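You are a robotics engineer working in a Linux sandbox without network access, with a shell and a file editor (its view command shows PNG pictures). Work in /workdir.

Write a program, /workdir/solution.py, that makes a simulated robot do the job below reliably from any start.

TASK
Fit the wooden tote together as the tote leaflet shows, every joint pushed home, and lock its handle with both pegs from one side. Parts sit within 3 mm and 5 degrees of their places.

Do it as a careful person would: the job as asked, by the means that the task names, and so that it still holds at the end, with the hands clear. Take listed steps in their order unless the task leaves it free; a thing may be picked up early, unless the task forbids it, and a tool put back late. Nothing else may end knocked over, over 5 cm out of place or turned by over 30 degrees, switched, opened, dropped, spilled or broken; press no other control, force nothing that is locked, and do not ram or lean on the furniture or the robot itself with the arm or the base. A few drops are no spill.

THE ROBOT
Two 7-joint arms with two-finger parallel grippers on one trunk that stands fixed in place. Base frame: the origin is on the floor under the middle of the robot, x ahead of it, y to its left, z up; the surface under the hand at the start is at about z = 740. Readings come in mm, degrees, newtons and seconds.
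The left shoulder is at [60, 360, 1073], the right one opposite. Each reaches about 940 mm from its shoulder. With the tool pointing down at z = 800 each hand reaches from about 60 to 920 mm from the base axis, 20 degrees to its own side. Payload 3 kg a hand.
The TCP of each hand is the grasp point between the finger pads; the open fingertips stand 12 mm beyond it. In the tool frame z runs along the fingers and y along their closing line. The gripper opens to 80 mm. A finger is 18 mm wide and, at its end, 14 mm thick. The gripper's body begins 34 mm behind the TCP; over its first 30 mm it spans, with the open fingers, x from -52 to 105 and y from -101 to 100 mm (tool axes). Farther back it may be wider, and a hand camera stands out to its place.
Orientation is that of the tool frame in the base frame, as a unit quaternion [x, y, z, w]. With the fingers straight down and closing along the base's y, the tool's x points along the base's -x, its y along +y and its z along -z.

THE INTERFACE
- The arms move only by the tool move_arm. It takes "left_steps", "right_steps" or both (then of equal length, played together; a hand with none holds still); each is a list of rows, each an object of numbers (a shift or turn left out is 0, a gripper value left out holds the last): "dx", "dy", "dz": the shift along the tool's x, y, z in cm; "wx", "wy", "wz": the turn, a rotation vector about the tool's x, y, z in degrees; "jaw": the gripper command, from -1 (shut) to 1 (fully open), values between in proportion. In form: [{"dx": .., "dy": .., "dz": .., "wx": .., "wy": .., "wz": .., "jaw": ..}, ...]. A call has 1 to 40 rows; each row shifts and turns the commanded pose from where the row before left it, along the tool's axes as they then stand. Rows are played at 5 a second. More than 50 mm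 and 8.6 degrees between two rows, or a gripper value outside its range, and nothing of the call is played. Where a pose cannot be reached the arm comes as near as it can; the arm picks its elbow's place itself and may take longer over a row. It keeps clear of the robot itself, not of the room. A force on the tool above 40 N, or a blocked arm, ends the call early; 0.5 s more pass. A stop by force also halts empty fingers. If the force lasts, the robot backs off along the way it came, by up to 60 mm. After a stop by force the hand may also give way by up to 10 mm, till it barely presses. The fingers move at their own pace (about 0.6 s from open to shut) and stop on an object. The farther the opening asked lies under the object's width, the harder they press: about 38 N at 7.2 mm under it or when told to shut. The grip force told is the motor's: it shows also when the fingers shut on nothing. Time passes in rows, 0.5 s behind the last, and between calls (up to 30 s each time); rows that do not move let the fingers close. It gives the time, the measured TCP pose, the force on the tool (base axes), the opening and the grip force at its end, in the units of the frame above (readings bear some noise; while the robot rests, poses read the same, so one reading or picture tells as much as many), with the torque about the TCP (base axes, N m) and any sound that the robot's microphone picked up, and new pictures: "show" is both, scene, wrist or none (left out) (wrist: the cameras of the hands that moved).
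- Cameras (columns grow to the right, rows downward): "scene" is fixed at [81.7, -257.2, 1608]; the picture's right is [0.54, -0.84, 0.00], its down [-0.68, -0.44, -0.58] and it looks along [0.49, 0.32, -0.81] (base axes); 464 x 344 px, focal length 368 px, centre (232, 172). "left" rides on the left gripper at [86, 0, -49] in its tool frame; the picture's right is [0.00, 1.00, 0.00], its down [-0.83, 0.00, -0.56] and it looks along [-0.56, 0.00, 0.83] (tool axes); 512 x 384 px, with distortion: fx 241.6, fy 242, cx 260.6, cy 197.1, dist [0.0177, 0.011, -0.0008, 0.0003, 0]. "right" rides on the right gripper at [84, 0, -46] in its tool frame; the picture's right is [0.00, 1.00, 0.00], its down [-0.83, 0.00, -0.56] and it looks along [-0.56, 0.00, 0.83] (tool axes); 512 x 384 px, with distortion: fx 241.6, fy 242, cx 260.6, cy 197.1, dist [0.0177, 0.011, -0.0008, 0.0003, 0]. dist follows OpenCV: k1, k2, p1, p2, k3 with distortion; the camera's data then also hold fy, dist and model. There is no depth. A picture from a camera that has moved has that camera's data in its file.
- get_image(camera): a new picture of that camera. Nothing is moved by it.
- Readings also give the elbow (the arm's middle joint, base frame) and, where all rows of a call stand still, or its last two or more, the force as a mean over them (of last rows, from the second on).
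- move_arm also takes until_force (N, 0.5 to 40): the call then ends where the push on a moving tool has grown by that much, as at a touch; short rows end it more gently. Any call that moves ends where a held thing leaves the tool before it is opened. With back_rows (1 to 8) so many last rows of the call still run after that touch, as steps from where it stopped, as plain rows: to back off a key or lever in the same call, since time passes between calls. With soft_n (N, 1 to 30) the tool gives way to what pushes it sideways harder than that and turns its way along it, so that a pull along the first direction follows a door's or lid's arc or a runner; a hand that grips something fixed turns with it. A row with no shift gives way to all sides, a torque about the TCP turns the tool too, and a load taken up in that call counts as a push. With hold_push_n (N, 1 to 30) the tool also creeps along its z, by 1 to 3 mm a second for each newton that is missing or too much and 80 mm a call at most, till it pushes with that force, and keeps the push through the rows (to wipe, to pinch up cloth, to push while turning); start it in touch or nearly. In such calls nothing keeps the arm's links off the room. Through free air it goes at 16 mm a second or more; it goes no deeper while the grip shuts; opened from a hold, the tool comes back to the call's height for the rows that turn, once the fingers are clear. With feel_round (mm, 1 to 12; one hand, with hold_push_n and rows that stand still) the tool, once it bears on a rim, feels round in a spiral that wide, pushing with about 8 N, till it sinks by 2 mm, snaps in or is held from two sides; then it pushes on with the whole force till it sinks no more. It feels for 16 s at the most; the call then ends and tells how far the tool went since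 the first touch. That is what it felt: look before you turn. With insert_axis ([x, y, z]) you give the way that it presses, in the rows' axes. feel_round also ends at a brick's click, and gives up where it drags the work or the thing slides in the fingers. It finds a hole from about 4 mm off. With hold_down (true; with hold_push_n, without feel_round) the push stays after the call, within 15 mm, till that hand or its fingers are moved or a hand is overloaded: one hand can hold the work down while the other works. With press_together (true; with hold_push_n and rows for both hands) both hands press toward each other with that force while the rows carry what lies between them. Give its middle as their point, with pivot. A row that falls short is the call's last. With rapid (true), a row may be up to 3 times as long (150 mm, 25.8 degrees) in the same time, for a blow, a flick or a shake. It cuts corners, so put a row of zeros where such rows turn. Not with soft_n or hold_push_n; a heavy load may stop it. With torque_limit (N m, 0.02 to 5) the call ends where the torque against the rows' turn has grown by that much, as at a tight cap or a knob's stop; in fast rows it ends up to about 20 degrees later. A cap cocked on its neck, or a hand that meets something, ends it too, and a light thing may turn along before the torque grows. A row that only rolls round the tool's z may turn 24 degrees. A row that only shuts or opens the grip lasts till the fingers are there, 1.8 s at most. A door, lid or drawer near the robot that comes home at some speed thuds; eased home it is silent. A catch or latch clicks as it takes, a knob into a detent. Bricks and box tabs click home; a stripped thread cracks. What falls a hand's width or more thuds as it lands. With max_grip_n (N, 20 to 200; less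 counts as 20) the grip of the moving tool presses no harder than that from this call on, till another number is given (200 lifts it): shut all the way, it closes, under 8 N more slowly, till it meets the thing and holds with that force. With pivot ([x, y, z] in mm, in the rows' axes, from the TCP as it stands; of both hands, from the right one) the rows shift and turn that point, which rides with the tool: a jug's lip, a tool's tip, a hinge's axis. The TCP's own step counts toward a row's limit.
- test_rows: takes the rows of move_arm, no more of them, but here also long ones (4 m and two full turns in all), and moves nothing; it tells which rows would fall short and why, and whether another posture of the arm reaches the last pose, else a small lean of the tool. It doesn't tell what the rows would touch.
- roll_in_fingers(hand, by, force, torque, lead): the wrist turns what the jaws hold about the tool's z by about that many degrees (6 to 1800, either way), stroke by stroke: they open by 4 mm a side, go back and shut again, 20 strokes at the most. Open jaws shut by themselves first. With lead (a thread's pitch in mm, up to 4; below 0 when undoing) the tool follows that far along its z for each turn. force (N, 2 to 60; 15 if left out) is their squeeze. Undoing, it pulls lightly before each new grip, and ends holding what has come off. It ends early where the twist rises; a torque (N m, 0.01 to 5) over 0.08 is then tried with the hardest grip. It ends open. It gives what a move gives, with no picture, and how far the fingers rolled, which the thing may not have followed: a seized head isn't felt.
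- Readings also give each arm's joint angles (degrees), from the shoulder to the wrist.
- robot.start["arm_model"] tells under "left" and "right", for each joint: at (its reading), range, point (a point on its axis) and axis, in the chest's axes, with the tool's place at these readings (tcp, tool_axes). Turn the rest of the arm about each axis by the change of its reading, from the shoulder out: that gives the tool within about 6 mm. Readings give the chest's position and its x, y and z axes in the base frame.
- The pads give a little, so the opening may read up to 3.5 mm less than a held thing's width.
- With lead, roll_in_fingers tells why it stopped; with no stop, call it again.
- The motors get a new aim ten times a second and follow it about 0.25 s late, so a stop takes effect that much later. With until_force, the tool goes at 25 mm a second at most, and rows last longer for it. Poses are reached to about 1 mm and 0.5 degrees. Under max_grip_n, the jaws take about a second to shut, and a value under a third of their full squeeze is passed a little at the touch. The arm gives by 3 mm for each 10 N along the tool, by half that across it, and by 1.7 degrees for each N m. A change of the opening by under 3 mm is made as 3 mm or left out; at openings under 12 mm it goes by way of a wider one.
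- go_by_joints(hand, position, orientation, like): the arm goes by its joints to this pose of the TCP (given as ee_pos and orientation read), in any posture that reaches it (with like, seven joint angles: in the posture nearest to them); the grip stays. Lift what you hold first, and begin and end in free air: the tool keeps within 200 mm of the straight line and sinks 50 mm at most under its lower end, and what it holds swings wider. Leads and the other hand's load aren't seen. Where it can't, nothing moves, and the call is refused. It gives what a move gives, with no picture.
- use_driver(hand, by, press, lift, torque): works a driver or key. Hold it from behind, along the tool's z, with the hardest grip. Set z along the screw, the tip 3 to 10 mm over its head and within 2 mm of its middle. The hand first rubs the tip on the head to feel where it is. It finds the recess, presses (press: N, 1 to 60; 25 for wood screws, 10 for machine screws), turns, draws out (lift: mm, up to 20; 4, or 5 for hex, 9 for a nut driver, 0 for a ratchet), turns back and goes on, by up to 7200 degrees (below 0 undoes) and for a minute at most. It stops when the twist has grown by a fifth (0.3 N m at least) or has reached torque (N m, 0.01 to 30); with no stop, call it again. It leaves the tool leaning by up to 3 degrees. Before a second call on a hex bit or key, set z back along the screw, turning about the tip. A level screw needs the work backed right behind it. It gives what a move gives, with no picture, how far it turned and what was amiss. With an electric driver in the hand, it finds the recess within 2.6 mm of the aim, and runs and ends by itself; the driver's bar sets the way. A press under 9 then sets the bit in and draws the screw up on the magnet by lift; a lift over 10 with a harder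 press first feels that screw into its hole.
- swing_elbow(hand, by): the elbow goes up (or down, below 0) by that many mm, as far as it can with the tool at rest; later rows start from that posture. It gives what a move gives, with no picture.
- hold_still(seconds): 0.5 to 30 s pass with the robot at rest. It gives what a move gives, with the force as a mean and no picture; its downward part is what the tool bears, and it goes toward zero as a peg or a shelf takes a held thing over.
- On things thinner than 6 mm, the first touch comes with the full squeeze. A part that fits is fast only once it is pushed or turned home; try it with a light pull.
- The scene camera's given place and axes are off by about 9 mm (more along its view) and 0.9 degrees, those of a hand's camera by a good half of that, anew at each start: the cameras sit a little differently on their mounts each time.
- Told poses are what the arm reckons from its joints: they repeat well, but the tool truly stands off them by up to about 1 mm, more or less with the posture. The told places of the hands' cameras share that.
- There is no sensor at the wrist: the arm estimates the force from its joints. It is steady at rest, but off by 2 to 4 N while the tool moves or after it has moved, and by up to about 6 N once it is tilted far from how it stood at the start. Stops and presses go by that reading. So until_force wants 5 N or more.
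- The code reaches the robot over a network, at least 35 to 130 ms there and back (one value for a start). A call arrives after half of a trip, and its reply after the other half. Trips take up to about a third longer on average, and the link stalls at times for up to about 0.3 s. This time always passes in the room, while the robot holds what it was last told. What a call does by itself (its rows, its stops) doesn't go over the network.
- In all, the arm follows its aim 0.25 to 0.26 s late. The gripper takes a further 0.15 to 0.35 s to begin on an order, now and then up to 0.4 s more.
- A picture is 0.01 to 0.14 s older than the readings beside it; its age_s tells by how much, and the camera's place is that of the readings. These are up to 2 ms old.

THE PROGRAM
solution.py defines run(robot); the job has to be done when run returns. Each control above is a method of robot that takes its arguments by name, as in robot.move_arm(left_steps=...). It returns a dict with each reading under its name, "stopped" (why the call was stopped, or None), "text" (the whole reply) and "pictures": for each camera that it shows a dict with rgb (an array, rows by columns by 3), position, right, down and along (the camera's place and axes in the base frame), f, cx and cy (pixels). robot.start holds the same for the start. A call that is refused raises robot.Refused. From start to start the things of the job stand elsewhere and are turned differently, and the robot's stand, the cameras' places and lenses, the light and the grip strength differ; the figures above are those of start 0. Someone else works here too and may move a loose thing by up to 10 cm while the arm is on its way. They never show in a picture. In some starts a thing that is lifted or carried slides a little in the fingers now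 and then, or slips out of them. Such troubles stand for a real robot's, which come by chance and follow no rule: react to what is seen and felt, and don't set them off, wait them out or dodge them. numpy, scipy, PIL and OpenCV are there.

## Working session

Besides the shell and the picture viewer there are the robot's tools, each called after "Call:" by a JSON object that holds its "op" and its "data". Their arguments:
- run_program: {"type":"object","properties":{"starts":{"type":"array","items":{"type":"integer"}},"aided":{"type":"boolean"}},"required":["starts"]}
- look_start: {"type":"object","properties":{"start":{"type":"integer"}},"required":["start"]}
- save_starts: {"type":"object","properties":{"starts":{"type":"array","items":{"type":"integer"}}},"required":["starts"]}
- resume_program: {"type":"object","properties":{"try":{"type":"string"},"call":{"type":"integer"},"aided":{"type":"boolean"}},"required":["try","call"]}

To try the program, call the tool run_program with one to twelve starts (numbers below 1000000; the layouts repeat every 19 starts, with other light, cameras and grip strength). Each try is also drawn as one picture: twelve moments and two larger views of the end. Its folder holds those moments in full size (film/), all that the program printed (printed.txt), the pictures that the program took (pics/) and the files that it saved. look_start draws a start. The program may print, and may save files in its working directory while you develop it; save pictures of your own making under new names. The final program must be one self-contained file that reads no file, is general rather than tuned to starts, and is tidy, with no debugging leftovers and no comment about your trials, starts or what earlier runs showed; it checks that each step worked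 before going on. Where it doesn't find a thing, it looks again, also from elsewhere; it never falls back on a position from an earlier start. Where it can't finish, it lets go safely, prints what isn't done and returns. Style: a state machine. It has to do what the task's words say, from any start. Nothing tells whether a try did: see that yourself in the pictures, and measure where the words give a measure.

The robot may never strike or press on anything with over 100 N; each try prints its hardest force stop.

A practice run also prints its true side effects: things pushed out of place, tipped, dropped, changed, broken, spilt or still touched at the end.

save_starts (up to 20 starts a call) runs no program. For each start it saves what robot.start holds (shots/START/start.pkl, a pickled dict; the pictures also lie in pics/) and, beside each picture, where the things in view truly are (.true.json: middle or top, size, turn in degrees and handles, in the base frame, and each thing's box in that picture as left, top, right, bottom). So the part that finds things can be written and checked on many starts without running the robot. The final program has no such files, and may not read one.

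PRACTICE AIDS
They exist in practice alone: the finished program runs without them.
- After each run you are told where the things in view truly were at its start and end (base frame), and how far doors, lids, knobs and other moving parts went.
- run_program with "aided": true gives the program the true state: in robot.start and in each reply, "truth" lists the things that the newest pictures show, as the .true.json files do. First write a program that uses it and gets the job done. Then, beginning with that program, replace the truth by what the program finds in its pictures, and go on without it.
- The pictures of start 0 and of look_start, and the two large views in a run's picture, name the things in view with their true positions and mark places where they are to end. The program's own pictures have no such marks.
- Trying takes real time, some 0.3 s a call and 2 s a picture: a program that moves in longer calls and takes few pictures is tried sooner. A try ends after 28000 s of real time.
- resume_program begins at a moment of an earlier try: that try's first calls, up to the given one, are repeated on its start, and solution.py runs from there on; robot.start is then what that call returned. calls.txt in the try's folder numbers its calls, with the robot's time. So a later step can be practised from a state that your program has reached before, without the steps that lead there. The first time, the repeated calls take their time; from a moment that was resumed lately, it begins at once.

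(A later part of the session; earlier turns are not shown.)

View /workdir/tmp/m.png

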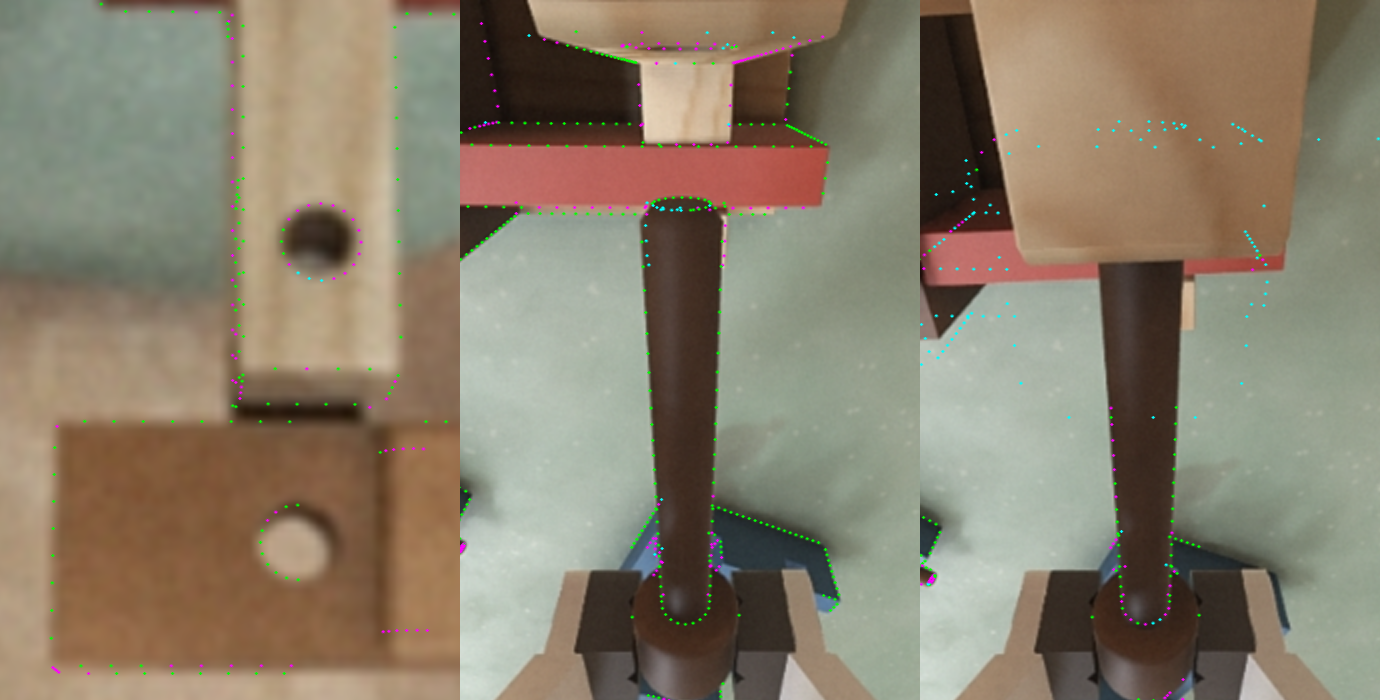

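```bash
cd /workdir; ls; wc -l src/* dev/*.py; cat src/00_head.py src/10_shapes.py
```

```text
dev
pics
runs
shots
solution.py
src
start0
tmp
   72 src/00_head.py
  140 src/10_shapes.py
  204 src/20_fit.py
   87 src/25_spot.py
  164 src/30_arm.py
  134 src/40_plan.py
  376 src/50_job.py
  104 dev/base.py
    5 dev/brief.py
   11 dev/build.py
    7 dev/crop.py
   12 dev/e1.py
   16 dev/e10.py
    9 dev/e11.py
   34 dev/e2.py
   38 dev/e3.py
   15 dev/e4.py
   14 dev/e5.py
   34 dev/e6.py
    7 dev/e7.py
    1 dev/e8.py
   15 dev/e9.py
    4 dev/ed.py
   86 dev/lib.py
   51 dev/log.py
    8 dev/main.py
   15 dev/mont.py
   14 dev/t1.py
   16 dev/t2.py
   14 dev/t3.py
   25 dev/t4.py
   18 dev/t5.py
   12 dev/t6.py
    5 dev/t7.py
   16 dev/t8.py
   11 dev/taps.py
   57 dev/v0.py
 1851 total
"""Fit the wooden tote together: ends, sides, dividers, lid, handle and two locking pegs.

Lengths are in mm.  Poses are 4 x 4 matrices.  Parts are found by fitting their drawings to the
edges in the hand cameras' pictures; grasps are planned against those drawings.
"""
import functools
import itertools

import cv2
import numpy as np
from scipy import fft, ndimage
from scipy.spatial.transform import Rotation

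HANDS = ("left", "right")
TABLE = 740.0
X, Y, Z = np.eye(3)


# ---------------------------------------------------------------- poses

def shift(x=0.0, y=0.0, z=0.0):
    pose = np.eye(4)
    pose[:3, 3] = x, y, z
    return pose


def spin(vector):
    """Rotation matrix of a rotation vector in radians."""
    return cv2.Rodrigues(np.asarray(vector, float))[0]


def turn(axis, degrees):
    pose = np.eye(4)
    pose[:3, :3] = spin(axis * np.radians(degrees))
    return pose


def twist(step):
    """Pose of a small step: three shifts and a rotation vector in radians."""
    pose = shift(*step[:3])
    pose[:3, :3] = spin(step[3:])
    return pose


def untwist(pose):
    return np.r_[pose[:3, 3], Rotation.from_matrix(pose[:3, :3]).as_rotvec()]


inv = np.linalg.inv


def apply(pose, points):
    return points @ pose[:3, :3].T + pose[:3, 3]


def unit(vectors):
    return vectors / np.maximum(np.linalg.norm(vectors, axis=-1, keepdims=True), 1e-9)


def apart(a, b):
    """Distance in mm and angle in degrees between two poses."""
    step = untwist(inv(a) @ b)
    return np.linalg.norm(step[:3]), np.degrees(np.linalg.norm(step[3:]))


def heading(pose):
    return np.degrees(np.arctan2(pose[1, 0], pose[0, 0]))


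DOWN = turn(Y, 180)     # fingers down, closing along y, the camera looking along +x


# ---------------------------------------------------------------- drawings of the things

def block(x0, x1, y0, y1, z0, z1):
    return np.array([[x0, y0, z0], [x1, y1, z1]], float)


def both(x0, x1, y0, y1, z0, z1):
    """A block and its mirror image in x."""
    return [block(x0, x1, y0, y1, z0, z1), block(-x1, -x0, y0, y1, z0, z1)]


def block_edges(blocks, pitch):
    """Points along the edges of a union of blocks, with their directions."""
    cuts = [np.unique(blocks[:, :, k]) for k in range(3)]
    cells = np.stack(np.meshgrid(*[(c[1:] + c[:-1]) / 2 for c in cuts], indexing="ij"), -1)
    inside = (cells[..., None, :] > blocks[:, 0]) & (cells[..., None, :] < blocks[:, 1])
    solid = np.pad(inside.all(-1).any(-1), 1).astype(int)
    points, ways = [], []
    for k in range(3):
        a, b = (k + 1) % 3, (k + 2) % 3
        grid = solid.transpose(a, b, k)
        corner = (grid[1:, 1:] + grid[:-1, 1:] + grid[1:, :-1] + grid[:-1, :-1]) % 2
        for i, j in zip(*np.nonzero(corner.any(-1))):
            ends = cuts[k][np.nonzero(np.diff(corner[i, j]))[0]]
            for start, stop in ends.reshape(-1, 2):
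                count = max(2, round((stop - start) / pitch))
                run = np.zeros((count, 3))
                run[:, a], run[:, b] = cuts[a][i], cuts[b][j]
                run[:, k] = start + (stop - start) * (np.arange(count) + 1) / (count + 1)
                points.append(run)
                ways.append(np.tile(np.eye(3)[k], (count, 1)))
    return points, ways


def ring(centre, axis, radius, count=20):
    """Points round a circle about one of the axes, with their directions."""
    a, b = np.eye(3)[(axis + 1) % 3], np.eye(3)[(axis + 2) % 3]
    angle = np.arange(count)[:, None] * 2 * np.pi / count
    return centre + radius * (np.cos(angle) * a + np.sin(angle) * b), np.cos(angle) * b - np.sin(angle) * a


class Shape:
    """A solid made of blocks and round rods (axis, a point on it, length from there, radius).

    rims are circles to be seen on it; fills are blocks that show no edges of their own.
    """

    def __init__(self, paint, blocks=(), rods=(), rims=(), fills=(), pitch=4.0):
        self.paint, self.rods = paint, [(axis, np.array(foot, float), length, radius) for axis, foot, length, radius in rods]
        points, ways = block_edges(np.array(blocks), pitch) if len(blocks) else ([], [])
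        for rim in rims:
            circle, directions = ring(*rim)
            points.append(circle)
            ways.append(directions)
        self.points, self.ways = np.vstack(points), np.vstack(ways)
        self.blocks = np.array([*blocks, *fills]).reshape(-1, 2, 3)
        hulls = []
        for axis, foot, length, radius in self.rods:
            hulls.append(np.array([foot - radius, foot + radius]))
            hulls[-1][:, axis] = foot[axis], foot[axis] + length
        self.hull = np.array([*self.blocks, *hulls])
        self.bounds = np.array([self.hull[:, 0].min(0), self.hull[:, 1].max(0)])
        self.radius = np.linalg.norm(np.abs(self.bounds).max(0))

    def edges(self, eye):
        """Edge points and directions, with the outlines of the rods as seen from eye."""
        points, ways = [self.points], [self.ways]
        for axis, foot, length, radius in self.rods:
            along = np.eye(3)[axis]
            out = (eye - foot) * (1 - along)
            near = min(radius / max(np.linalg.norm(out), 1e-6), 1.0)
            line = foot + along * np.arange(2, length - 1, min(radius / 1.5, 2.5))[:, None]
            for side in (-1, 1):
                points.append(line + radius * (near * unit(out) + side * np.sqrt(1 - near ** 2) * np.cross(along, unit(out))))
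                ways.append(np.tile(along, (len(line), 1)))
        return np.vstack(points), np.vstack(ways)

    def hides(self, eye, points, slack=0.35):
        """Which of the points lie behind or inside this solid, seen from eye."""
        rays = points - eye
        rays[np.abs(rays) < 1e-6] = 1e-6
        hidden = crosses(self.bounds[None] + np.array([[slack], [-slack]]), eye, rays)
        which = np.nonzero(hidden)[0]
        rays = rays[which]
        hit = np.zeros(len(rays), bool)
        if len(self.blocks):
            hit |= crosses(self.blocks + np.array([[slack], [-slack]]), eye, rays)
        for axis, foot, length, radius in self.rods:
            rest, start = [k for k in range(3) if k != axis], eye - foot
            span = np.sort((np.array([slack, length - slack]) - start[axis]) / rays[:, [axis]], 1).clip(0, 1)
            nearest = (-(rays[:, rest] @ start[rest]) / (rays[:, rest] ** 2).sum(1)).clip(span[:, 0], span[:, 1])
            close = np.linalg.norm(start[rest] + nearest[:, None] * rays[:, rest], axis=1) < radius - slack
            hit |= close & (span[:, 1] > span[:, 0])
        hidden[which] = hit
        return hidden

    def distance(self, points):
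        """Distance of each point from the solid; below zero inside it."""
        out = np.maximum(self.hull[:, 0] - points[:, None], points[:, None] - self.hull[:, 1])
        return (np.linalg.norm(out.clip(0), axis=2) + out.max(2).clip(None, 0)).min(1)


def crosses(blocks, eye, rays):
    """Which of the stretches from eye to eye + ray pass through one of the blocks."""
    a, b = (blocks[:, 0] - eye) / rays[:, None], (blocks[:, 1] - eye) / rays[:, None]
    return (np.minimum(a, b).max(2).clip(0) < np.maximum(a, b).min(2).clip(None, 1)).any(1)


def rack(length, width, slots):
    """A board stand: two slotted rails along y, joined at their ends."""
    cuts = [-length, *[at + side * gap for at, gap in slots for side in (-1, 1)], length]
    teeth = [b for y0, y1 in zip(cuts[::2], cuts[1::2]) for b in both(width - 12, width, y0, y1, 0, 36)]
    ties = [block(-width, width, -length, 12 - length, 0, 20), block(-width, width, length - 12, length, 0, 20)]
    return Shape("blue", teeth + ties + both(width - 12, width, -length, length, 0, 20))


SHAPES = {
    "floor": Shape("pine", [block(-90.6, 90.6, -70, 70, -18, 0), *both(109.4, 130, -70, 70, -18, 0),
                    block(-130, 130, 25.4, 70, -18, 0), block(-130, 130, -70, -25.4, -18, 0)]),
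    "end": Shape("pine", [block(-25, 25, -9, 9, -17, 28), block(-70, 70, -9, 9, 0, 28), block(-43.6, 43.6, -9, 9, 0, 56),
                  block(-30, 30, -9, 9, 0, 105), *both(56.4, 70, -9, 9, 0, 56), *both(9.4, 30, -9, 9, 0, 135)],
                 rims=[((x, 0, 120), 0, 4.6) for x in (-30, -9.4, 9.4, 30)]),
    "side": Shape("red", [block(-90.6, 90.6, -6, 6, 0, 28), block(-31.6, 31.6, -6, 6, 0, 56), *both(44.4, 90.6, -6, 6, 0, 56),
                   *both(44.4, 130, -6, 6, 28, 56), *both(109.4, 130, -6, 6, 0, 56)]),
    "divider": Shape("brown", [block(-70, 70, -6, 6, 28, 56), block(-43.6, 43.6, -6, 6, 0, 56), *both(56.4, 70, -6, 6, 0, 56)]),
    "lid": Shape("pine", [block(-44, 44, -56, 56, 0, 7), block(-31, 31, -43, 43, -6, 7)], rods=[(2, (0, 0, 7), 8, 7), (2, (0, 0, 15), 12, 10)],
                 rims=[((0, 0, z), 2, radius) for z, radius in ((7, 7), (15, 10), (27, 10))]),
    "handle": Shape("orange", both(90, 130, -9, 9, -15, 15), [(0, (-86, y, z), 172, 4) for y in (-9, 9) for z in (-11, 11)],
                    rims=[*[((x, y, 0), 1, 4.6) for x in (-100, 100) for y in (-9, 9)],
                          *[((x, y, z), 2, 4) for x in (-86, 86) for y in (-9, 9) for z in (-11, 11)]],
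                    fills=[block(-100, 100, -9.4, 9.4, -15.4, 15.4), block(-86, 86, -13, 13, -11.5, 11.5)]),
    "peg": Shape("brown", rods=[(0, (-16, 0, 0), 16, 9), (0, (0, 0, 0), 61, 4)],
                 rims=[((x, 0, 0), 0, radius) for x, radius in ((-15.6, 8.6), (-0.4, 8.6), (0, 4), (63, 2.8))]),
    "long stand": rack(101, 40, [(-77, 6.5), (-27, 6.5), (25, 9.5), (77, 9.5)]),
    "short stand": rack(50, 72, [(-26, 6.5), (26, 6.5)]),
    "peg rest": Shape("blue", [block(-25, 25, -40, 40, 0, 16), block(-25, 25, -20.5, 20.5, 0, 21),
                       block(-25, 25, 29.5, 40, 0, 21), block(-25, 25, -40, -29.5, 0, 21)]),
}
```

```bash
cd /workdir; cat src/20_fit.py src/25_spot.py
```

```text
# ---------------------------------------------------------------- pictures and fitting

def finger_blocks(gap):
    """The two fingers in the tool frame."""
    parts = [(-9, 9, 0, 14, -8, 12), (-10, 10, 6, 22, -20, -4), (-11, 11, 0, 27, -36, -20)]
    return [block(x0, x1, *sorted((side * (gap / 2 + y0), side * (gap / 2 + y1))), z0, z1)
            for side in (-1, 1) for x0, x1, y0, y1, z0, z1 in parts]


PAINTS = {      # log red/green, log blue/green and log green, each less that of the table
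    "table": [(0, 0, 0), (0.05, -0.1, -0.6)],
    "blue": [(-0.18, 0.32, -0.4), (-0.08, 0.18, -1.0)],
    "red": [(0.75, -0.07, -0.8)],
    "orange": [(0.37, -0.27, -0.1), (0.42, -0.3, -0.5)],
    "pine": [(0.19, -0.12, 0.2), (0.22, -0.2, -0.15)],
    "brown": [(0.33, -0.08, -0.7), (0.3, -0.12, -1.2)],
    "white": [(0.07, 0.1, 0.3)],
}


class View:
    """A picture of a hand camera, with the tool's pose and opening at that moment."""

    def __init__(self, arm, picture, tool, gap):
        self.arm, self.tool, self.rgb = arm, tool, picture["rgb"]
        self.focal = np.array([picture["f"], picture.get("fy", picture["f"])])
        self.centre = np.array([picture["cx"], picture["cy"]]) - 0.5
        self.lens = np.array(picture.get("dist", np.zeros(5)), float)
        self.size = np.array(self.rgb.shape[1::-1])
        self.fingers = np.array(finger_blocks(gap)) + np.array([[-1.5], [1.5]])

    def tones(self):
        return cv2.GaussianBlur(16 * np.sqrt(self.rgb.astype(np.float32) + 4), (0, 0), 0.6)

    def paints(self):
        """For each pixel, the number of the nearest of PAINTS."""
        tint = np.log(cv2.blur(self.rgb, (2, 2)).astype(np.float32) + 4)
        tint = np.dstack([tint[..., 0] - tint[..., 1], tint[..., 2] - tint[..., 1], tint[..., 1]])
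        table = tint[(np.abs(tint[..., 0] + 0.14) < 0.16) & (tint[..., 1] < -0.02) & (tint[..., 2] > 4.2)]
        tint -= np.median(table, 0) if len(table) > 5000 else (-0.06, -0.12, 5.0)
        weights = np.float32([1, 1, 0.04])
        return np.argmin([np.min([(tint - np.float32(shade)) ** 2 @ weights for shade in shades], 0) for shades in PAINTS.values()], 0).astype(np.int8)

    @property
    def camera(self):
        return self.tool @ self.arm.mount

    def pixels(self, local):
        """Pixels of points in the camera's frame."""
        depth = np.maximum(local[:, 2], 1e-3)
        x, y = (local[:, 0] / depth).clip(-2, 2), (local[:, 1] / depth).clip(-2, 2)
        k1, k2, p1, p2, k3 = self.lens
        r2 = x * x + y * y
        gain = 1 + r2 * (k1 + r2 * (k2 + r2 * k3))
        bent = np.stack([x * gain + 2 * p1 * x * y + p2 * (r2 + 2 * x * x), y * gain + p1 * (r2 + 2 * y * y) + 2 * p2 * x * y], 1)
        return bent * self.focal + self.centre

    def project(self, points):
        """Pixels of points in the base frame, and which of them the picture holds clear of the fingers."""
        local = apply(inv(self.camera), points)
        pixels = self.pixels(local)
        shown = (local[:, 2] > 15) & (pixels > 3).all(1) & (pixels < self.size - 4).all(1)
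        low = np.nonzero(shown & (pixels[:, 1] > 0.65 * self.size[1]))[0]
        eye = self.arm.mount[:3, 3]
        shown[low] = ~crosses(self.fingers, eye, apply(inv(self.tool), points[low]) - eye + 1e-6)
        return pixels, shown


class Thing:
    """Something in the room.  Its pose is given in the base frame, or in the tool frame while an arm holds it."""

    def __init__(self, kind, pose, holder=None):
        self.kind, self.shape, self.pose, self.holder = kind, SHAPES[kind], pose, holder

    def place(self, view):
        if self.holder is None:
            return self.pose
        return (view.tool if view.arm is self.holder else self.holder.pose) @ self.pose


def visible_edges(view, thing, others):
    """Edge points of a thing that the view shows, and their directions, in the thing's frame."""
    pose, eye = thing.place(view), view.camera[:3, 3]
    points, ways = thing.shape.edges(apply(inv(pose), eye))
    world = apply(pose, points)
    shown = view.project(world)[1] & (world[:, 2] > TABLE - 4)
    for other in others:
        back, which = inv(other.place(view)), np.nonzero(shown)[0]
        slack = 0.35 if other is thing else -3 if other.holder and not thing.holder else 0.9
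        shown[which] = ~other.shape.hides(apply(back, eye), apply(back, world[which]), slack)
    return points[shown], ways[shown]


def find_edges(tones, pixels, normals, reach):
    """Offset along each normal to the likeliest edge within reach pixels, and that edge's contrast."""
    steps = np.arange(-reach - 1, reach + 1.01, 0.5)
    across = normals[:, ::-1] * (-1, 1)
    profile = 0
    for aside in (-1.5, 0, 1.5):
        at = (pixels[:, None] + steps[:, None] * normals[:, None] + aside * across[:, None]).astype(np.float32)
        profile = profile + cv2.remap(tones, at[..., 0], at[..., 1], cv2.INTER_LINEAR, borderMode=cv2.BORDER_REPLICATE) / 3
    slope = np.linalg.norm(profile[:, 2:] - profile[:, :-2], axis=2)
    peaks = (slope[:, 1:-1] >= slope[:, 2:]) & (slope[:, 1:-1] > slope[:, :-2])
    merit = np.sqrt(slope[:, 1:-1]) * peaks * np.exp(-(steps[2:-2] / reach) ** 2)
    best, rows = merit.argmax(1) + 1, np.arange(len(pixels))
    before, peak, after = slope[rows, best - 1], slope[rows, best], slope[rows, best + 1]
    fine = (0.5 * (before - after) / np.minimum(before - 2 * peak + after, -1e-6)).clip(-1, 1)
    return steps[best + 1] + 0.5 * fine, peak * (merit.max(1) > 0)


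class Body:
    """Things that move as one in a fit.  play is how far they may stray in their frame (mm, then degrees)."""

    def __init__(self, things, play, frame=None):
        self.things = things
        self.frame = things[0].pose if frame is None else frame
        self.first = self.frame
        self.seats = [inv(self.frame) @ thing.pose for thing in things]
        self.play = np.r_[play[:3], np.radians(play[3:])]
        self.match = self.count = 0
        self.doubt = self.play

    def put(self, frame):
        self.frame = frame
        for thing, seat in zip(self.things, self.seats):
            thing.pose = frame @ seat


COARSE = (12, 9, 7, 5, 4, 3, 2.5, 2, 2)
FINE = (5, 4, 3, 2.5, 2, 2)
MOUNT_PLAY = np.r_[6, 6, 12, np.radians([1, 1, 1])]


def fit(views, bodies, others=(), reaches=FINE, arms=()):
    """Move the bodies, and the cameras of the given arms on their mounts, till drawn and seen edges agree.

    Each body gets match (the share of its edge points that found their edge), count and doubt.
    """
    solids = list({id(t): t for t in [*others, *[t for body in bodies for t in body.things]]}.values())
    size = 6 * (len(bodies) + len(arms))
    shown = {}
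    for round_, reach in enumerate(reaches):
        normal, pull = np.zeros((size, size)), np.zeros(size)
        for b, body in enumerate(bodies):
            found = total = 0
            for (v, view), (t, thing) in itertools.product(enumerate(views), enumerate(body.things)):
                if round_ % 3 == 0:
                    shown[b, v, t] = visible_edges(view, thing, solids)
                points, ways = shown[b, v, t]
                if not len(points):
                    continue
                seen = inv(view.camera) @ thing.place(view)
                local = apply(seen, points)
                pixels = view.pixels(local)
                along = view.pixels(apply(seen, points + ways)) - pixels
                normals = unit(along)[:, ::-1] * (-1, 1)
                offset, contrast = find_edges(view.tones, pixels, normals, reach)
                long = np.linalg.norm(along, axis=1) * local[:, 2] > 0.25 * view.focal[0]
                weight = long * ((contrast - 2.5) / 6).clip(0, 1) / (1 + (offset / (0.22 * reach)) ** 2)
                found += (long * ((contrast - 2) / 2).clip(0, 1) * (np.abs(offset) < 1)).sum()
                total += long.sum()
                slope = normals * view.focal / local[:, 2:]
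                slope = np.c_[slope, -(slope * local[:, :2]).sum(1) / local[:, 2]]
                own = slope @ (seen @ inv(body.seats[t]))[:3, :3]
                jacobian = np.zeros((len(points), size))
                jacobian[:, 6 * b:6 * b + 6] = np.c_[own, np.cross(apply(body.seats[t], points), own)]
                if view.arm in arms:
                    k = 6 * (len(bodies) + arms.index(view.arm))
                    jacobian[:, k:k + 6] = -np.c_[slope, np.cross(local, slope)]
                normal += jacobian.T @ (jacobian * weight[:, None])
                pull += jacobian.T @ (weight * offset)
            body.match, body.count = found / max(total, 1), total
        strays = [(untwist(inv(body.first) @ body.frame), body.play) for body in bodies]
        strays += [(untwist(inv(arm.told_mount) @ arm.mount), MOUNT_PLAY) for arm in arms]
        stray, play = np.hstack([s for s, _ in strays]), np.hstack([p for _, p in strays]) + 1e-6
        spread = np.linalg.inv(normal + np.diag(play ** -2))
        step = (spread @ (pull - stray / play ** 2)).reshape(-1, 6)
        for body, move, doubt in zip(bodies, step, np.sqrt(np.diag(spread)).reshape(-1, 6)):
            body.put(body.frame @ twist(move))
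            body.doubt = doubt
        for arm, move in zip(arms, step[len(bodies):]):
            arm.mount = arm.mount @ twist(move)


def best_fit(views, body, frames, others, enough=1.0):
    """Fit the body from each of these frames in turn, till its match is enough, and leave it where it fitted best."""
    best, origin = None, body.frame
    for frame in frames:
        body.first = frame
        body.put(frame)
        fit(views, [body], others, COARSE)
        merit = body.match * body.count / (body.count + 10)
        if best is None or merit > best[0]:
            best = merit, body.frame, body.match, body.count
        if body.match >= enough and merit >= best[0]:
            break
    _, frame, body.match, body.count = best
    body.put(frame)
    body.first = origin
    return body


# ---------------------------------------------------------------- searching the pictures

CELL = 4.0
WORKTOP = (280, 1000, -460, 860)        # the searched area: x from, to, y from, to


class Plan:
    """What some views show on level grids over an area of the table."""

    def __init__(self, views, area=WORKTOP):
        self.views, self.levels = views, {}
        self.xs, self.ys = np.arange(area[0], area[1], CELL), np.arange(area[2], area[3], CELL)

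    def shares(self, paint, height):
        """For each cell at that height: the weight of the views that show the paint there, and of all that show the cell."""
        if height not in self.levels:
            cells = np.stack(np.meshgrid(self.xs, self.ys, height, indexing="ij"), -1).reshape(-1, 3)
            shares = np.zeros((len(PAINTS), len(cells)), np.float32)
            for view in self.views:
                pixels, shown = view.project(cells)
                columns, rows = np.rint(pixels[shown]).astype(int).T
                shares[view.paints[rows, columns], shown] += unit(view.camera[:3, 3] - cells[shown])[:, 2] ** 4
            self.levels[height] = shares.reshape(-1, len(self.xs), len(self.ys))
        return self.levels[height][list(PAINTS).index(paint)], self.levels[height].sum(0)

    def spot(self, things, count=3):
        """Likely places of things that stand together: (score, shift and turn on the table), best first.

        The things are given as they would rest about the origin.  A place scores where the views show
        the paint of each top face on that face, and at least one view shows another paint beside it.
        """
        boxes = [(np.sort(apply(thing.pose, box), 0), "brown" if thing.kind == "lid" and k > 1 else thing.shape.paint)
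                 for thing in things for k, box in enumerate(thing.shape.hull)]
        half = int(max(np.linalg.norm(np.abs(box[:, :2]).max(0)) for box, _ in boxes) / CELL) + 5
        steps = CELL * np.arange(-half, half + 1)
        cells = np.stack(np.meshgrid(steps, steps, indexing="ij"), -1)
        terms, covered, weight = [], np.zeros(cells.shape[:2], bool), 0
        for top, paint in sorted({(round(box[1, 2]), paint) for box, paint in boxes}, reverse=True):
            away = np.min([np.maximum(box[0, :2] - cells, cells - box[1, :2]).max(2) for box, own in boxes
                           if own == paint and round(box[1, 2]) >= top], 0)
            inside, outside = (away <= 0) & ~covered, (away > 4) & (away < 16) & ~covered
            covered |= inside
            if inside.sum() > 15:
                painted, seen = self.shares(paint, top - 2)
                worth = np.float32(inside.sum() ** 0.25)
                terms.append((painted / (seen + 0.03), inside * worth / np.float32(inside.sum())))
                terms.append((-((painted + 0.02) / (seen + 0.04)) ** 3, outside * worth / np.float32(outside.sum())))
                weight += worth
        size = [cv2.getOptimalDFTSize(len(axis) + half) for axis in (self.xs, self.ys)]
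        spectra = [fft.rfft2(evidence, size) for evidence, _ in terms]
        best, best_turn = np.full((len(self.xs), len(self.ys)), -1.0), 0
        for degrees in range(0, 360, 6):
            warp = cv2.getRotationMatrix2D((half, half), degrees + 180, 1)
            total = sum(spectrum * fft.rfft2(cv2.warpAffine(pattern, warp, pattern.shape), size) for spectrum, (_, pattern) in zip(spectra, terms))
            score = fft.irfft2(total, size)[half:half + len(self.xs), half:half + len(self.ys)] / weight
            best_turn, best = np.where(score > best, degrees, best_turn), np.maximum(score, best)
        places = []
        for _ in range(count):
            i, j = np.unravel_index(best.argmax(), best.shape)
            places.append((best[i, j], shift(self.xs[i], self.ys[j]) @ turn(Z, best_turn[i, j])))
            best[max(i - 5, 0):i + 6, max(j - 5, 0):j + 6] = -1
        return places

    def wall(self):
        """How far to the left the table top is seen to reach."""
        table = self.shares("table", TABLE)[0] > 0
        return self.ys[np.nonzero(table.sum(0) > 20)[0].max(initial=0)]

    def leaflet(self):
        """How far ahead the foot of the leaflets stands."""
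        painted, seen = self.shares("white", TABLE)
        white = ndimage.binary_opening(painted > 0.7 * seen, np.ones((3, 8))) & (self.xs[:, None] > 650)
        return self.xs[np.nonzero(white.sum(1) > 25)[0].min(initial=len(self.xs) - 1)] - CELL


def kit():
    """The things as they are laid out, in groups that stand together about the origin."""
    board = TABLE + 20
    return {
        "floor": [Thing("floor", shift(z=TABLE + 18))],
        "long stand": [Thing("long stand", shift(z=TABLE)), *[Thing("divider", shift(0, y, board)) for y in (-77, -27)],
                       *[Thing("end", shift(0, y, board)) for y in (25, 77)]],
        "short stand": [Thing("short stand", shift(z=TABLE)), *[Thing("side", shift(0, y, board)) for y in (-26, 26)]],
        "peg rest": [Thing("peg rest", shift(z=TABLE)), *[Thing("peg", shift(-27, y, board)) for y in (-24.5, 24.5)]],
        "lid": [Thing("lid", shift(z=TABLE + 6))],
        "handle": [Thing("handle", shift(z=TABLE + 15))],
    }
```

```bash
cd /workdir; cat src/30_arm.py src/40_plan.py
```

```text
# ---------------------------------------------------------------- the arms

class Trouble(Exception):
    """A step did not go as planned."""


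class Chain:
    """Kinematics of one arm."""

    def __init__(self, start, hand):
        model, axes, chest = start["arm_model"][hand], np.array(start["chest axes"]).T, np.array(start["chest position"])
        self.zero, self.limits = np.array(model["at"]), np.array(model["range"])
        self.points, self.axes = np.array(model["point"]) @ axes.T + chest, unit(np.array(model["axis"]) @ axes.T)
        self.tool = shift(*(axes @ model["tcp"] + chest))
        self.tool[:3, :3] = Rotation.from_matrix(axes @ np.array(model["tool_axes"]).T).as_matrix()

    def forward(self, joints):
        """The tool's pose, and a point and the axis of each joint."""
        frame, points, axes = np.eye(4), np.empty((7, 3)), np.empty((7, 3))
        for k, angle in enumerate(np.radians(joints - self.zero)):
            points[k], axes[k] = apply(frame, self.points[k]), frame[:3, :3] @ self.axes[k]
            link = np.eye(4)
            link[:3, :3] = spin(self.axes[k] * angle)
            link[:3, 3] = self.points[k] - link[:3, :3] @ self.points[k]
            frame = frame @ link
        return frame @ self.tool, points, axes

    def solve(self, pose, joints, swivel):
        """Joint angles near the given ones that reach the pose with the third joint at swivel, or None."""
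        for _ in range(30):
            tool, points, axes = self.forward(joints)
            miss = np.r_[pose[:3, 3] - tool[:3, 3], 300 * cv2.Rodrigues(pose[:3, :3] @ tool[:3, :3].T)[0].ravel(),
                         100 * np.radians(swivel - joints[2])]
            if np.linalg.norm(miss) < 0.5:
                return joints
            jacobian = np.vstack([np.cross(axes, tool[:3, 3] - points).T, 300 * axes.T, 100 * np.eye(7)[2]])
            step = np.degrees(np.linalg.solve(jacobian.T @ jacobian + 100 * np.eye(7), jacobian.T @ miss))
            moved = (joints + step * min(1, 30 / np.abs(step).max())).clip(self.limits[:, 0] + 2, self.limits[:, 1] - 2)
            if np.abs(moved - joints).max() < 0.02:
                break
            joints = moved
        return None

    def postures(self, pose, swivel):
        """Elbow-up postures that reach the pose."""
        way = pose[:3, 3] - 210 * pose[:3, 2] - self.points[0]
        bearing = np.degrees(np.arctan2(way[1], way[0]))
        roll = heading(pose @ inv(DOWN)) - bearing
        for last in (roll - 360, roll, roll + 360):
            last *= self.axes[6, 2]
            if self.limits[6, 0] - 45 < last < self.limits[6, 1] + 45:
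                guess = np.array([(bearing * self.axes[0, 2]) - 0.7 * swivel, 15, swivel, 110, 0, 55, last])
                joints = self.solve(pose, guess.clip(*self.limits.T), swivel)
                if joints is not None:
                    yield joints

    def strain(self, joints):
        """How awkward a posture is: near the joints' limits, stretched out or with the elbow swung aside."""
        room = np.minimum(joints - self.limits[:, 0], self.limits[:, 1] - joints)
        return (((20 - room).clip(0) / 8) ** 2).sum() + (max(0, 62 - joints[3]) / 10) ** 2 + (joints[2] / 40) ** 2 + (joints[4] / 90) ** 2


def camera_pose(picture):
    pose = shift(*picture["position"])
    pose[:3, :3] = Rotation.from_matrix(np.array([picture[k] for k in ("right", "down", "along")]).T).as_matrix()
    return pose


class Arm:
    """One arm with its hand and camera.  pose is where the tool is, aim where it is told to be."""

    def __init__(self, robot, hand):
        self.robot, self.hand = robot, hand
        self.side = 1 if hand == "left" else -1
        self.chain = Chain(robot.start, hand)
        self.read(robot.start)
        self.aim = self.pose
        self.mount = self.told_mount = inv(self.pose) @ camera_pose(robot.start["pictures"][hand])
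        self.load = None

    def read(self, reply):
        self.pose = shift(*reply[self.hand + "_ee_pos"])
        self.pose[:3, :3] = Rotation.from_quat(reply[self.hand + "_orientation"]).as_matrix()
        self.joints = np.array(reply[self.hand + "_joint angles"], float)
        self.gap = reply[self.hand + "_finger_gap"]
        self.force = np.array(reply[self.hand + "_force"], float)
        self.stopped = reply["stopped"]
        if self.stopped:
            self.aim = self.pose

    def view(self, reply):
        """The reply's picture.  The camera's axes are told more finely than the tool's, so they refine the pose."""
        picture = reply["pictures"][self.hand]
        self.pose = self.pose.copy()
        self.pose[:3, :3] = camera_pose(picture)[:3, :3] @ self.told_mount[:3, :3].T
        return View(self, picture, self.pose, self.gap)

    def play(self, rows, **options):
        reply = self.robot.move_arm(**{self.hand + "_steps": rows}, **options)
        self.read(reply)
        return reply

    def look(self):
        return self.view(self.play([{}, {}], show="wrist"))

    def rows(self, target, step):
        """Rows along the straight line from the aim to the target."""
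        way, angle = target[:3, 3] - self.aim[:3, 3], np.degrees(untwist(inv(self.aim) @ target)[3:])
        count = max(1, int(np.ceil(max(np.linalg.norm(way) / step, np.linalg.norm(angle) / min(6, step)))))
        rows, axes = [], self.aim[:3, :3]
        for _ in range(count):
            values = np.r_[axes.T @ way / 10, angle] / count
            rows.append(dict(zip(("dx", "dy", "dz", "wx", "wy", "wz"), map(float, values))))
            axes = axes @ spin(np.radians(angle) / count)
        return rows

    def path(self, targets, step=25.0, rest=0, **options):
        """Move in straight lines through the targets, step mm a row.  True if nothing stopped it."""
        rows = []
        for target in targets:
            rows += self.rows(target, step)
            self.aim = target
        rows += [{}] * rest
        for first in range(0, len(rows), 40):
            self.play(rows[first:first + 40], **options)
            if self.stopped:
                return False
        return True

    def line(self, target, step=25.0, **options):
        return self.path([target], step, **options)

    def rest(self):
        """Stand still for a moment and give the force on the tool."""
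        stopped = self.stopped
        self.play([{}, {}])
        self.stopped = stopped
        return self.force

    def settle(self, target):
        """Move to a near target with a last row that is large enough to be followed closely."""
        return self.path([shift(z=2) @ target @ turn(Z, 1.3)], 10) and self.line(target)

    def swing(self, target, joints):
        """Move by the joints into the given posture.  True if the arm got there."""
        try:
            self.read(self.robot.go_by_joints(hand=self.hand, position=target[:3, 3].tolist(), like=joints.tolist(),
                                              orientation=Rotation.from_matrix(target[:3, :3]).as_quat().tolist()))
        except self.robot.Refused as why:
            log("    REFUSED", why, self.joints, joints, show(self.pose), show(target))
            return False
        self.aim = self.pose
        return not self.stopped

    def jaws(self, gap, **options):
        self.play([{"jaw": float(np.clip(gap / 40 - 1, -1, 1))}, {}, {}, {}], **options)


def gaze(arm, target, distance, bearing, slope):
    """Tool pose whose camera looks at the target along that bearing, slope degrees below the horizon."""
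    camera = shift(*target) @ turn(Z, bearing) @ turn(Y, slope + 90) @ turn(Z, 90) @ shift(z=-distance)
    return camera @ inv(arm.mount)


# ---------------------------------------------------------------- planning

HAND_BODY = [block(-20, 20, -103, 103, -60, -34), block(-27, 27, -103, 103, -80, -60), block(-33, 33, -103, 103, -106, -80),
             block(-52, -20, -18, 18, -82, -41), block(74, 113, -14, 14, -86, -48), block(27, 86, -14, 14, -100, -70),
             block(-47, 47, -47, 47, -240, -106), block(-90, 90, -47, 47, -150, -112), block(-47, 47, -90, 90, -150, -112)]
LEAFLET_LEAN = np.radians(27)
AMPLE = 14.0        # a clearance beyond which more is no better


@functools.cache
def hand_shape(gap):
    return Shape(None, HAND_BODY + finger_blocks(gap), pitch=8.0)


def clearance(shape, pose, things):
    """Least distance of a solid at that pose from the things, up to AMPLE."""
    least = AMPLE
    for thing in things:
        seen = inv(thing.pose) @ pose
        if np.linalg.norm(seen[:3, 3]) > shape.radius + thing.shape.radius + AMPLE:
            continue
        for solid, points in ((thing.shape, apply(seen, shape.points)), (shape, apply(inv(seen), thing.shape.points))):
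            near = ((points > solid.bounds[0] - least) & (points < solid.bounds[1] + least)).all(1)
            least = solid.distance(points[near]).min(initial=least)
    return least


class Room:
    """What the arms have to keep clear of."""

    def __init__(self, wall, leaflet):
        self.wall, self.leaflet, self.things = wall, leaflet, []

    def free(self, points):
        """Least distance of the points from the wall and the leaflets."""
        x, y, z = points.T
        ahead = (self.leaflet - x) * np.cos(LEAFLET_LEAN) + (z - TABLE).clip(None, 360) * np.sin(LEAFLET_LEAN)
        return min(ahead.min(), self.wall - 8 - y.max())

    def hand_room(self, tool, gap, spare=()):
        """Clearance of the hand at that pose; the spare things are not counted."""
        shape = hand_shape(round(gap))
        points = apply(tool, shape.points)
        things = [thing for thing in self.things if thing.holder is None and thing not in spare]
        return min(self.free(points), points[:, 2].min() - TABLE + 4, clearance(shape, tool, things))

    def arm_room(self, arm, joints):
        return self.free(arm.chain.forward(joints)[1][3:]) - 75

    def posture(self, arm, poses):
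        """The easiest posture in which the arm passes through these poses: (strain, joints at the last pose)."""
        best = np.inf, None
        for swivel in (0, -30, 30):
            for joints in arm.chain.postures(poses[0], swivel):
                strain = 0
                for pose in poses:
                    joints = arm.chain.solve(pose, joints, swivel)
                    if joints is None or (room := self.arm_room(arm, joints)) < 0:
                        break
                    strain = max(strain, arm.chain.strain(joints) + (max(0, 40 - room) / 20) ** 2)
                else:
                    if strain < best[0]:
                        best = strain, joints
            if best[0] < 0.6:
                break
        return best


class Grip:
    """A way to hold a part: the tool's pose in the part's frame, and how the open hand stands off that as it closes.

    short is how far above its seat the part has to be let go for the hand to stay clear.
    """

    def __init__(self, point, yaw, tilt, width, opening, cost=0.0, aside=0, lean=0, short=0):
        self.tool = shift(*point) @ turn(Z, yaw) @ DOWN @ turn(Y, tilt)
        self.onset = self.tool @ shift(y=aside) @ turn(X, lean)
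        self.width, self.opening, self.short = width, opening + 2 * abs(aside), short
        self.cost = cost + (tilt / 35) ** 2 + abs(aside) / 12 + abs(lean) / 7
        self.name = point, yaw, tilt, aside, lean


TILTS = (-30, -15, 0, 15, 30)
GRIPS = {
    "end": [Grip((0, 0, 113), yaw, tilt, 60, 80) for yaw in (-90, 90) for tilt in TILTS],
    "side": [Grip((x, 0, 42), yaw, tilt, 12, 28, (x / 45) ** 2) for x in (-66, -16, 0, 16, 66) for yaw in (0, 180) for tilt in TILTS],
    "divider": [Grip((x * side, 0, 49), 90 - 90 * side, tilt, 12, 26, cost, short=short)
                for side in (-1, 1) for x, tilt, short, cost in ((26, 45, 10, 0), (45, 25, 19, 3), (62, 5, 21, 6))],
    "lid": [Grip((0, 0, 22), yaw, tilt, 20, 44) for yaw in range(0, 360, 15) for tilt in TILTS],
    "handle": [Grip((x, 0, 7), yaw, tilt, 26, 42, (x / 45) ** 2, side * aside, side * lean) for x in (-70, -35, 0, 35, 70)
               for yaw in (0, 180) for tilt in (0, 20) for side in (-1, 1) for aside, lean in ((0, 0), (10, 0), (18, 0), (6, 10), (14, 10))
               if side == 1 or aside],
    "peg": [Grip((-13, 0, 0), yaw, tilt, 18, 28, (180 - yaw) / 30) for yaw in (0, 180) for tilt in TILTS],
}

ORDER = ("end", "side", "divider", "lid", "handle", "peg")
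SEATS = {       # in the floor's frame
    "end": [shift(x) @ turn(Z, 90) for x in (-100, 100)],
    "side": [shift(0, y) for y in (-50, 50)],
    "divider": [shift(x) @ turn(Z, 90) for x in (-38, 38)],
    "lid": [shift(z=56)],
    "handle": [shift(z=120)],
    "peg": [shift(x, -30 * side, 120) @ turn(Z, 90 * side) for side in (-1, 1) for x in (-100, 100)],
}
TRAVEL = {"end": 17, "side": 56, "divider": 56, "lid": 6, "handle": 30, "peg": 63}      # from first touch to home
LEADS = {"end": (0, 0, -17), "side": (0, 0, 14), "divider": (0, 0, 14), "lid": (0, 0, -6), "handle": (0, 0, -15), "peg": (60, 0, 0)}


def short_of(kind, seat, distance):
    """A part's pose that far short of its seat."""
    return seat @ (shift(x=-distance) if kind == "peg" else shift(z=distance))


def cramp(room):
    return np.inf if room < 2.5 else 3 * ((AMPLE - room) / (AMPLE - 2.5)) ** 3


def plan_move(room, arms, part, seat):
    """The cheapest way to bring the part to the seat: (cost, arm, grip, the seat as the part will stand), or None."""
    kind, best = part.kind, (np.inf,)
    seats = [seat @ turn(Z, flip) for flip in ((0,) if kind == "peg" else (0, 180))]
    for grip in sorted(GRIPS[kind], key=lambda grip: grip.cost):
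        if grip.cost > best[0]:
            break
        pick = grip.cost + cramp(room.hand_room(part.pose @ grip.onset, grip.opening, [part]))
        puts = [(pick + cramp(room.hand_room(shift(z=grip.short) @ seat @ grip.tool, grip.width + 8, [part])), seat)
                for seat in seats if pick < best[0]]
        for arm in arms if any(cost < best[0] for cost, _ in puts) else ():
            reach = room.posture(arm, [shift(z=up) @ part.pose @ grip.onset for up in (0, 90)])[0]
            for cost, seat in puts:
                if cost + reach < best[0]:
                    way = [pose @ grip.tool for pose in (seat, shift(z=40) @ short_of(kind, seat, TRAVEL[kind]))]
                    best = min(best, (cost + reach + room.posture(arm, way)[0], arm, grip, seat), key=lambda move: move[0])
    return best if len(best) > 1 else None
```

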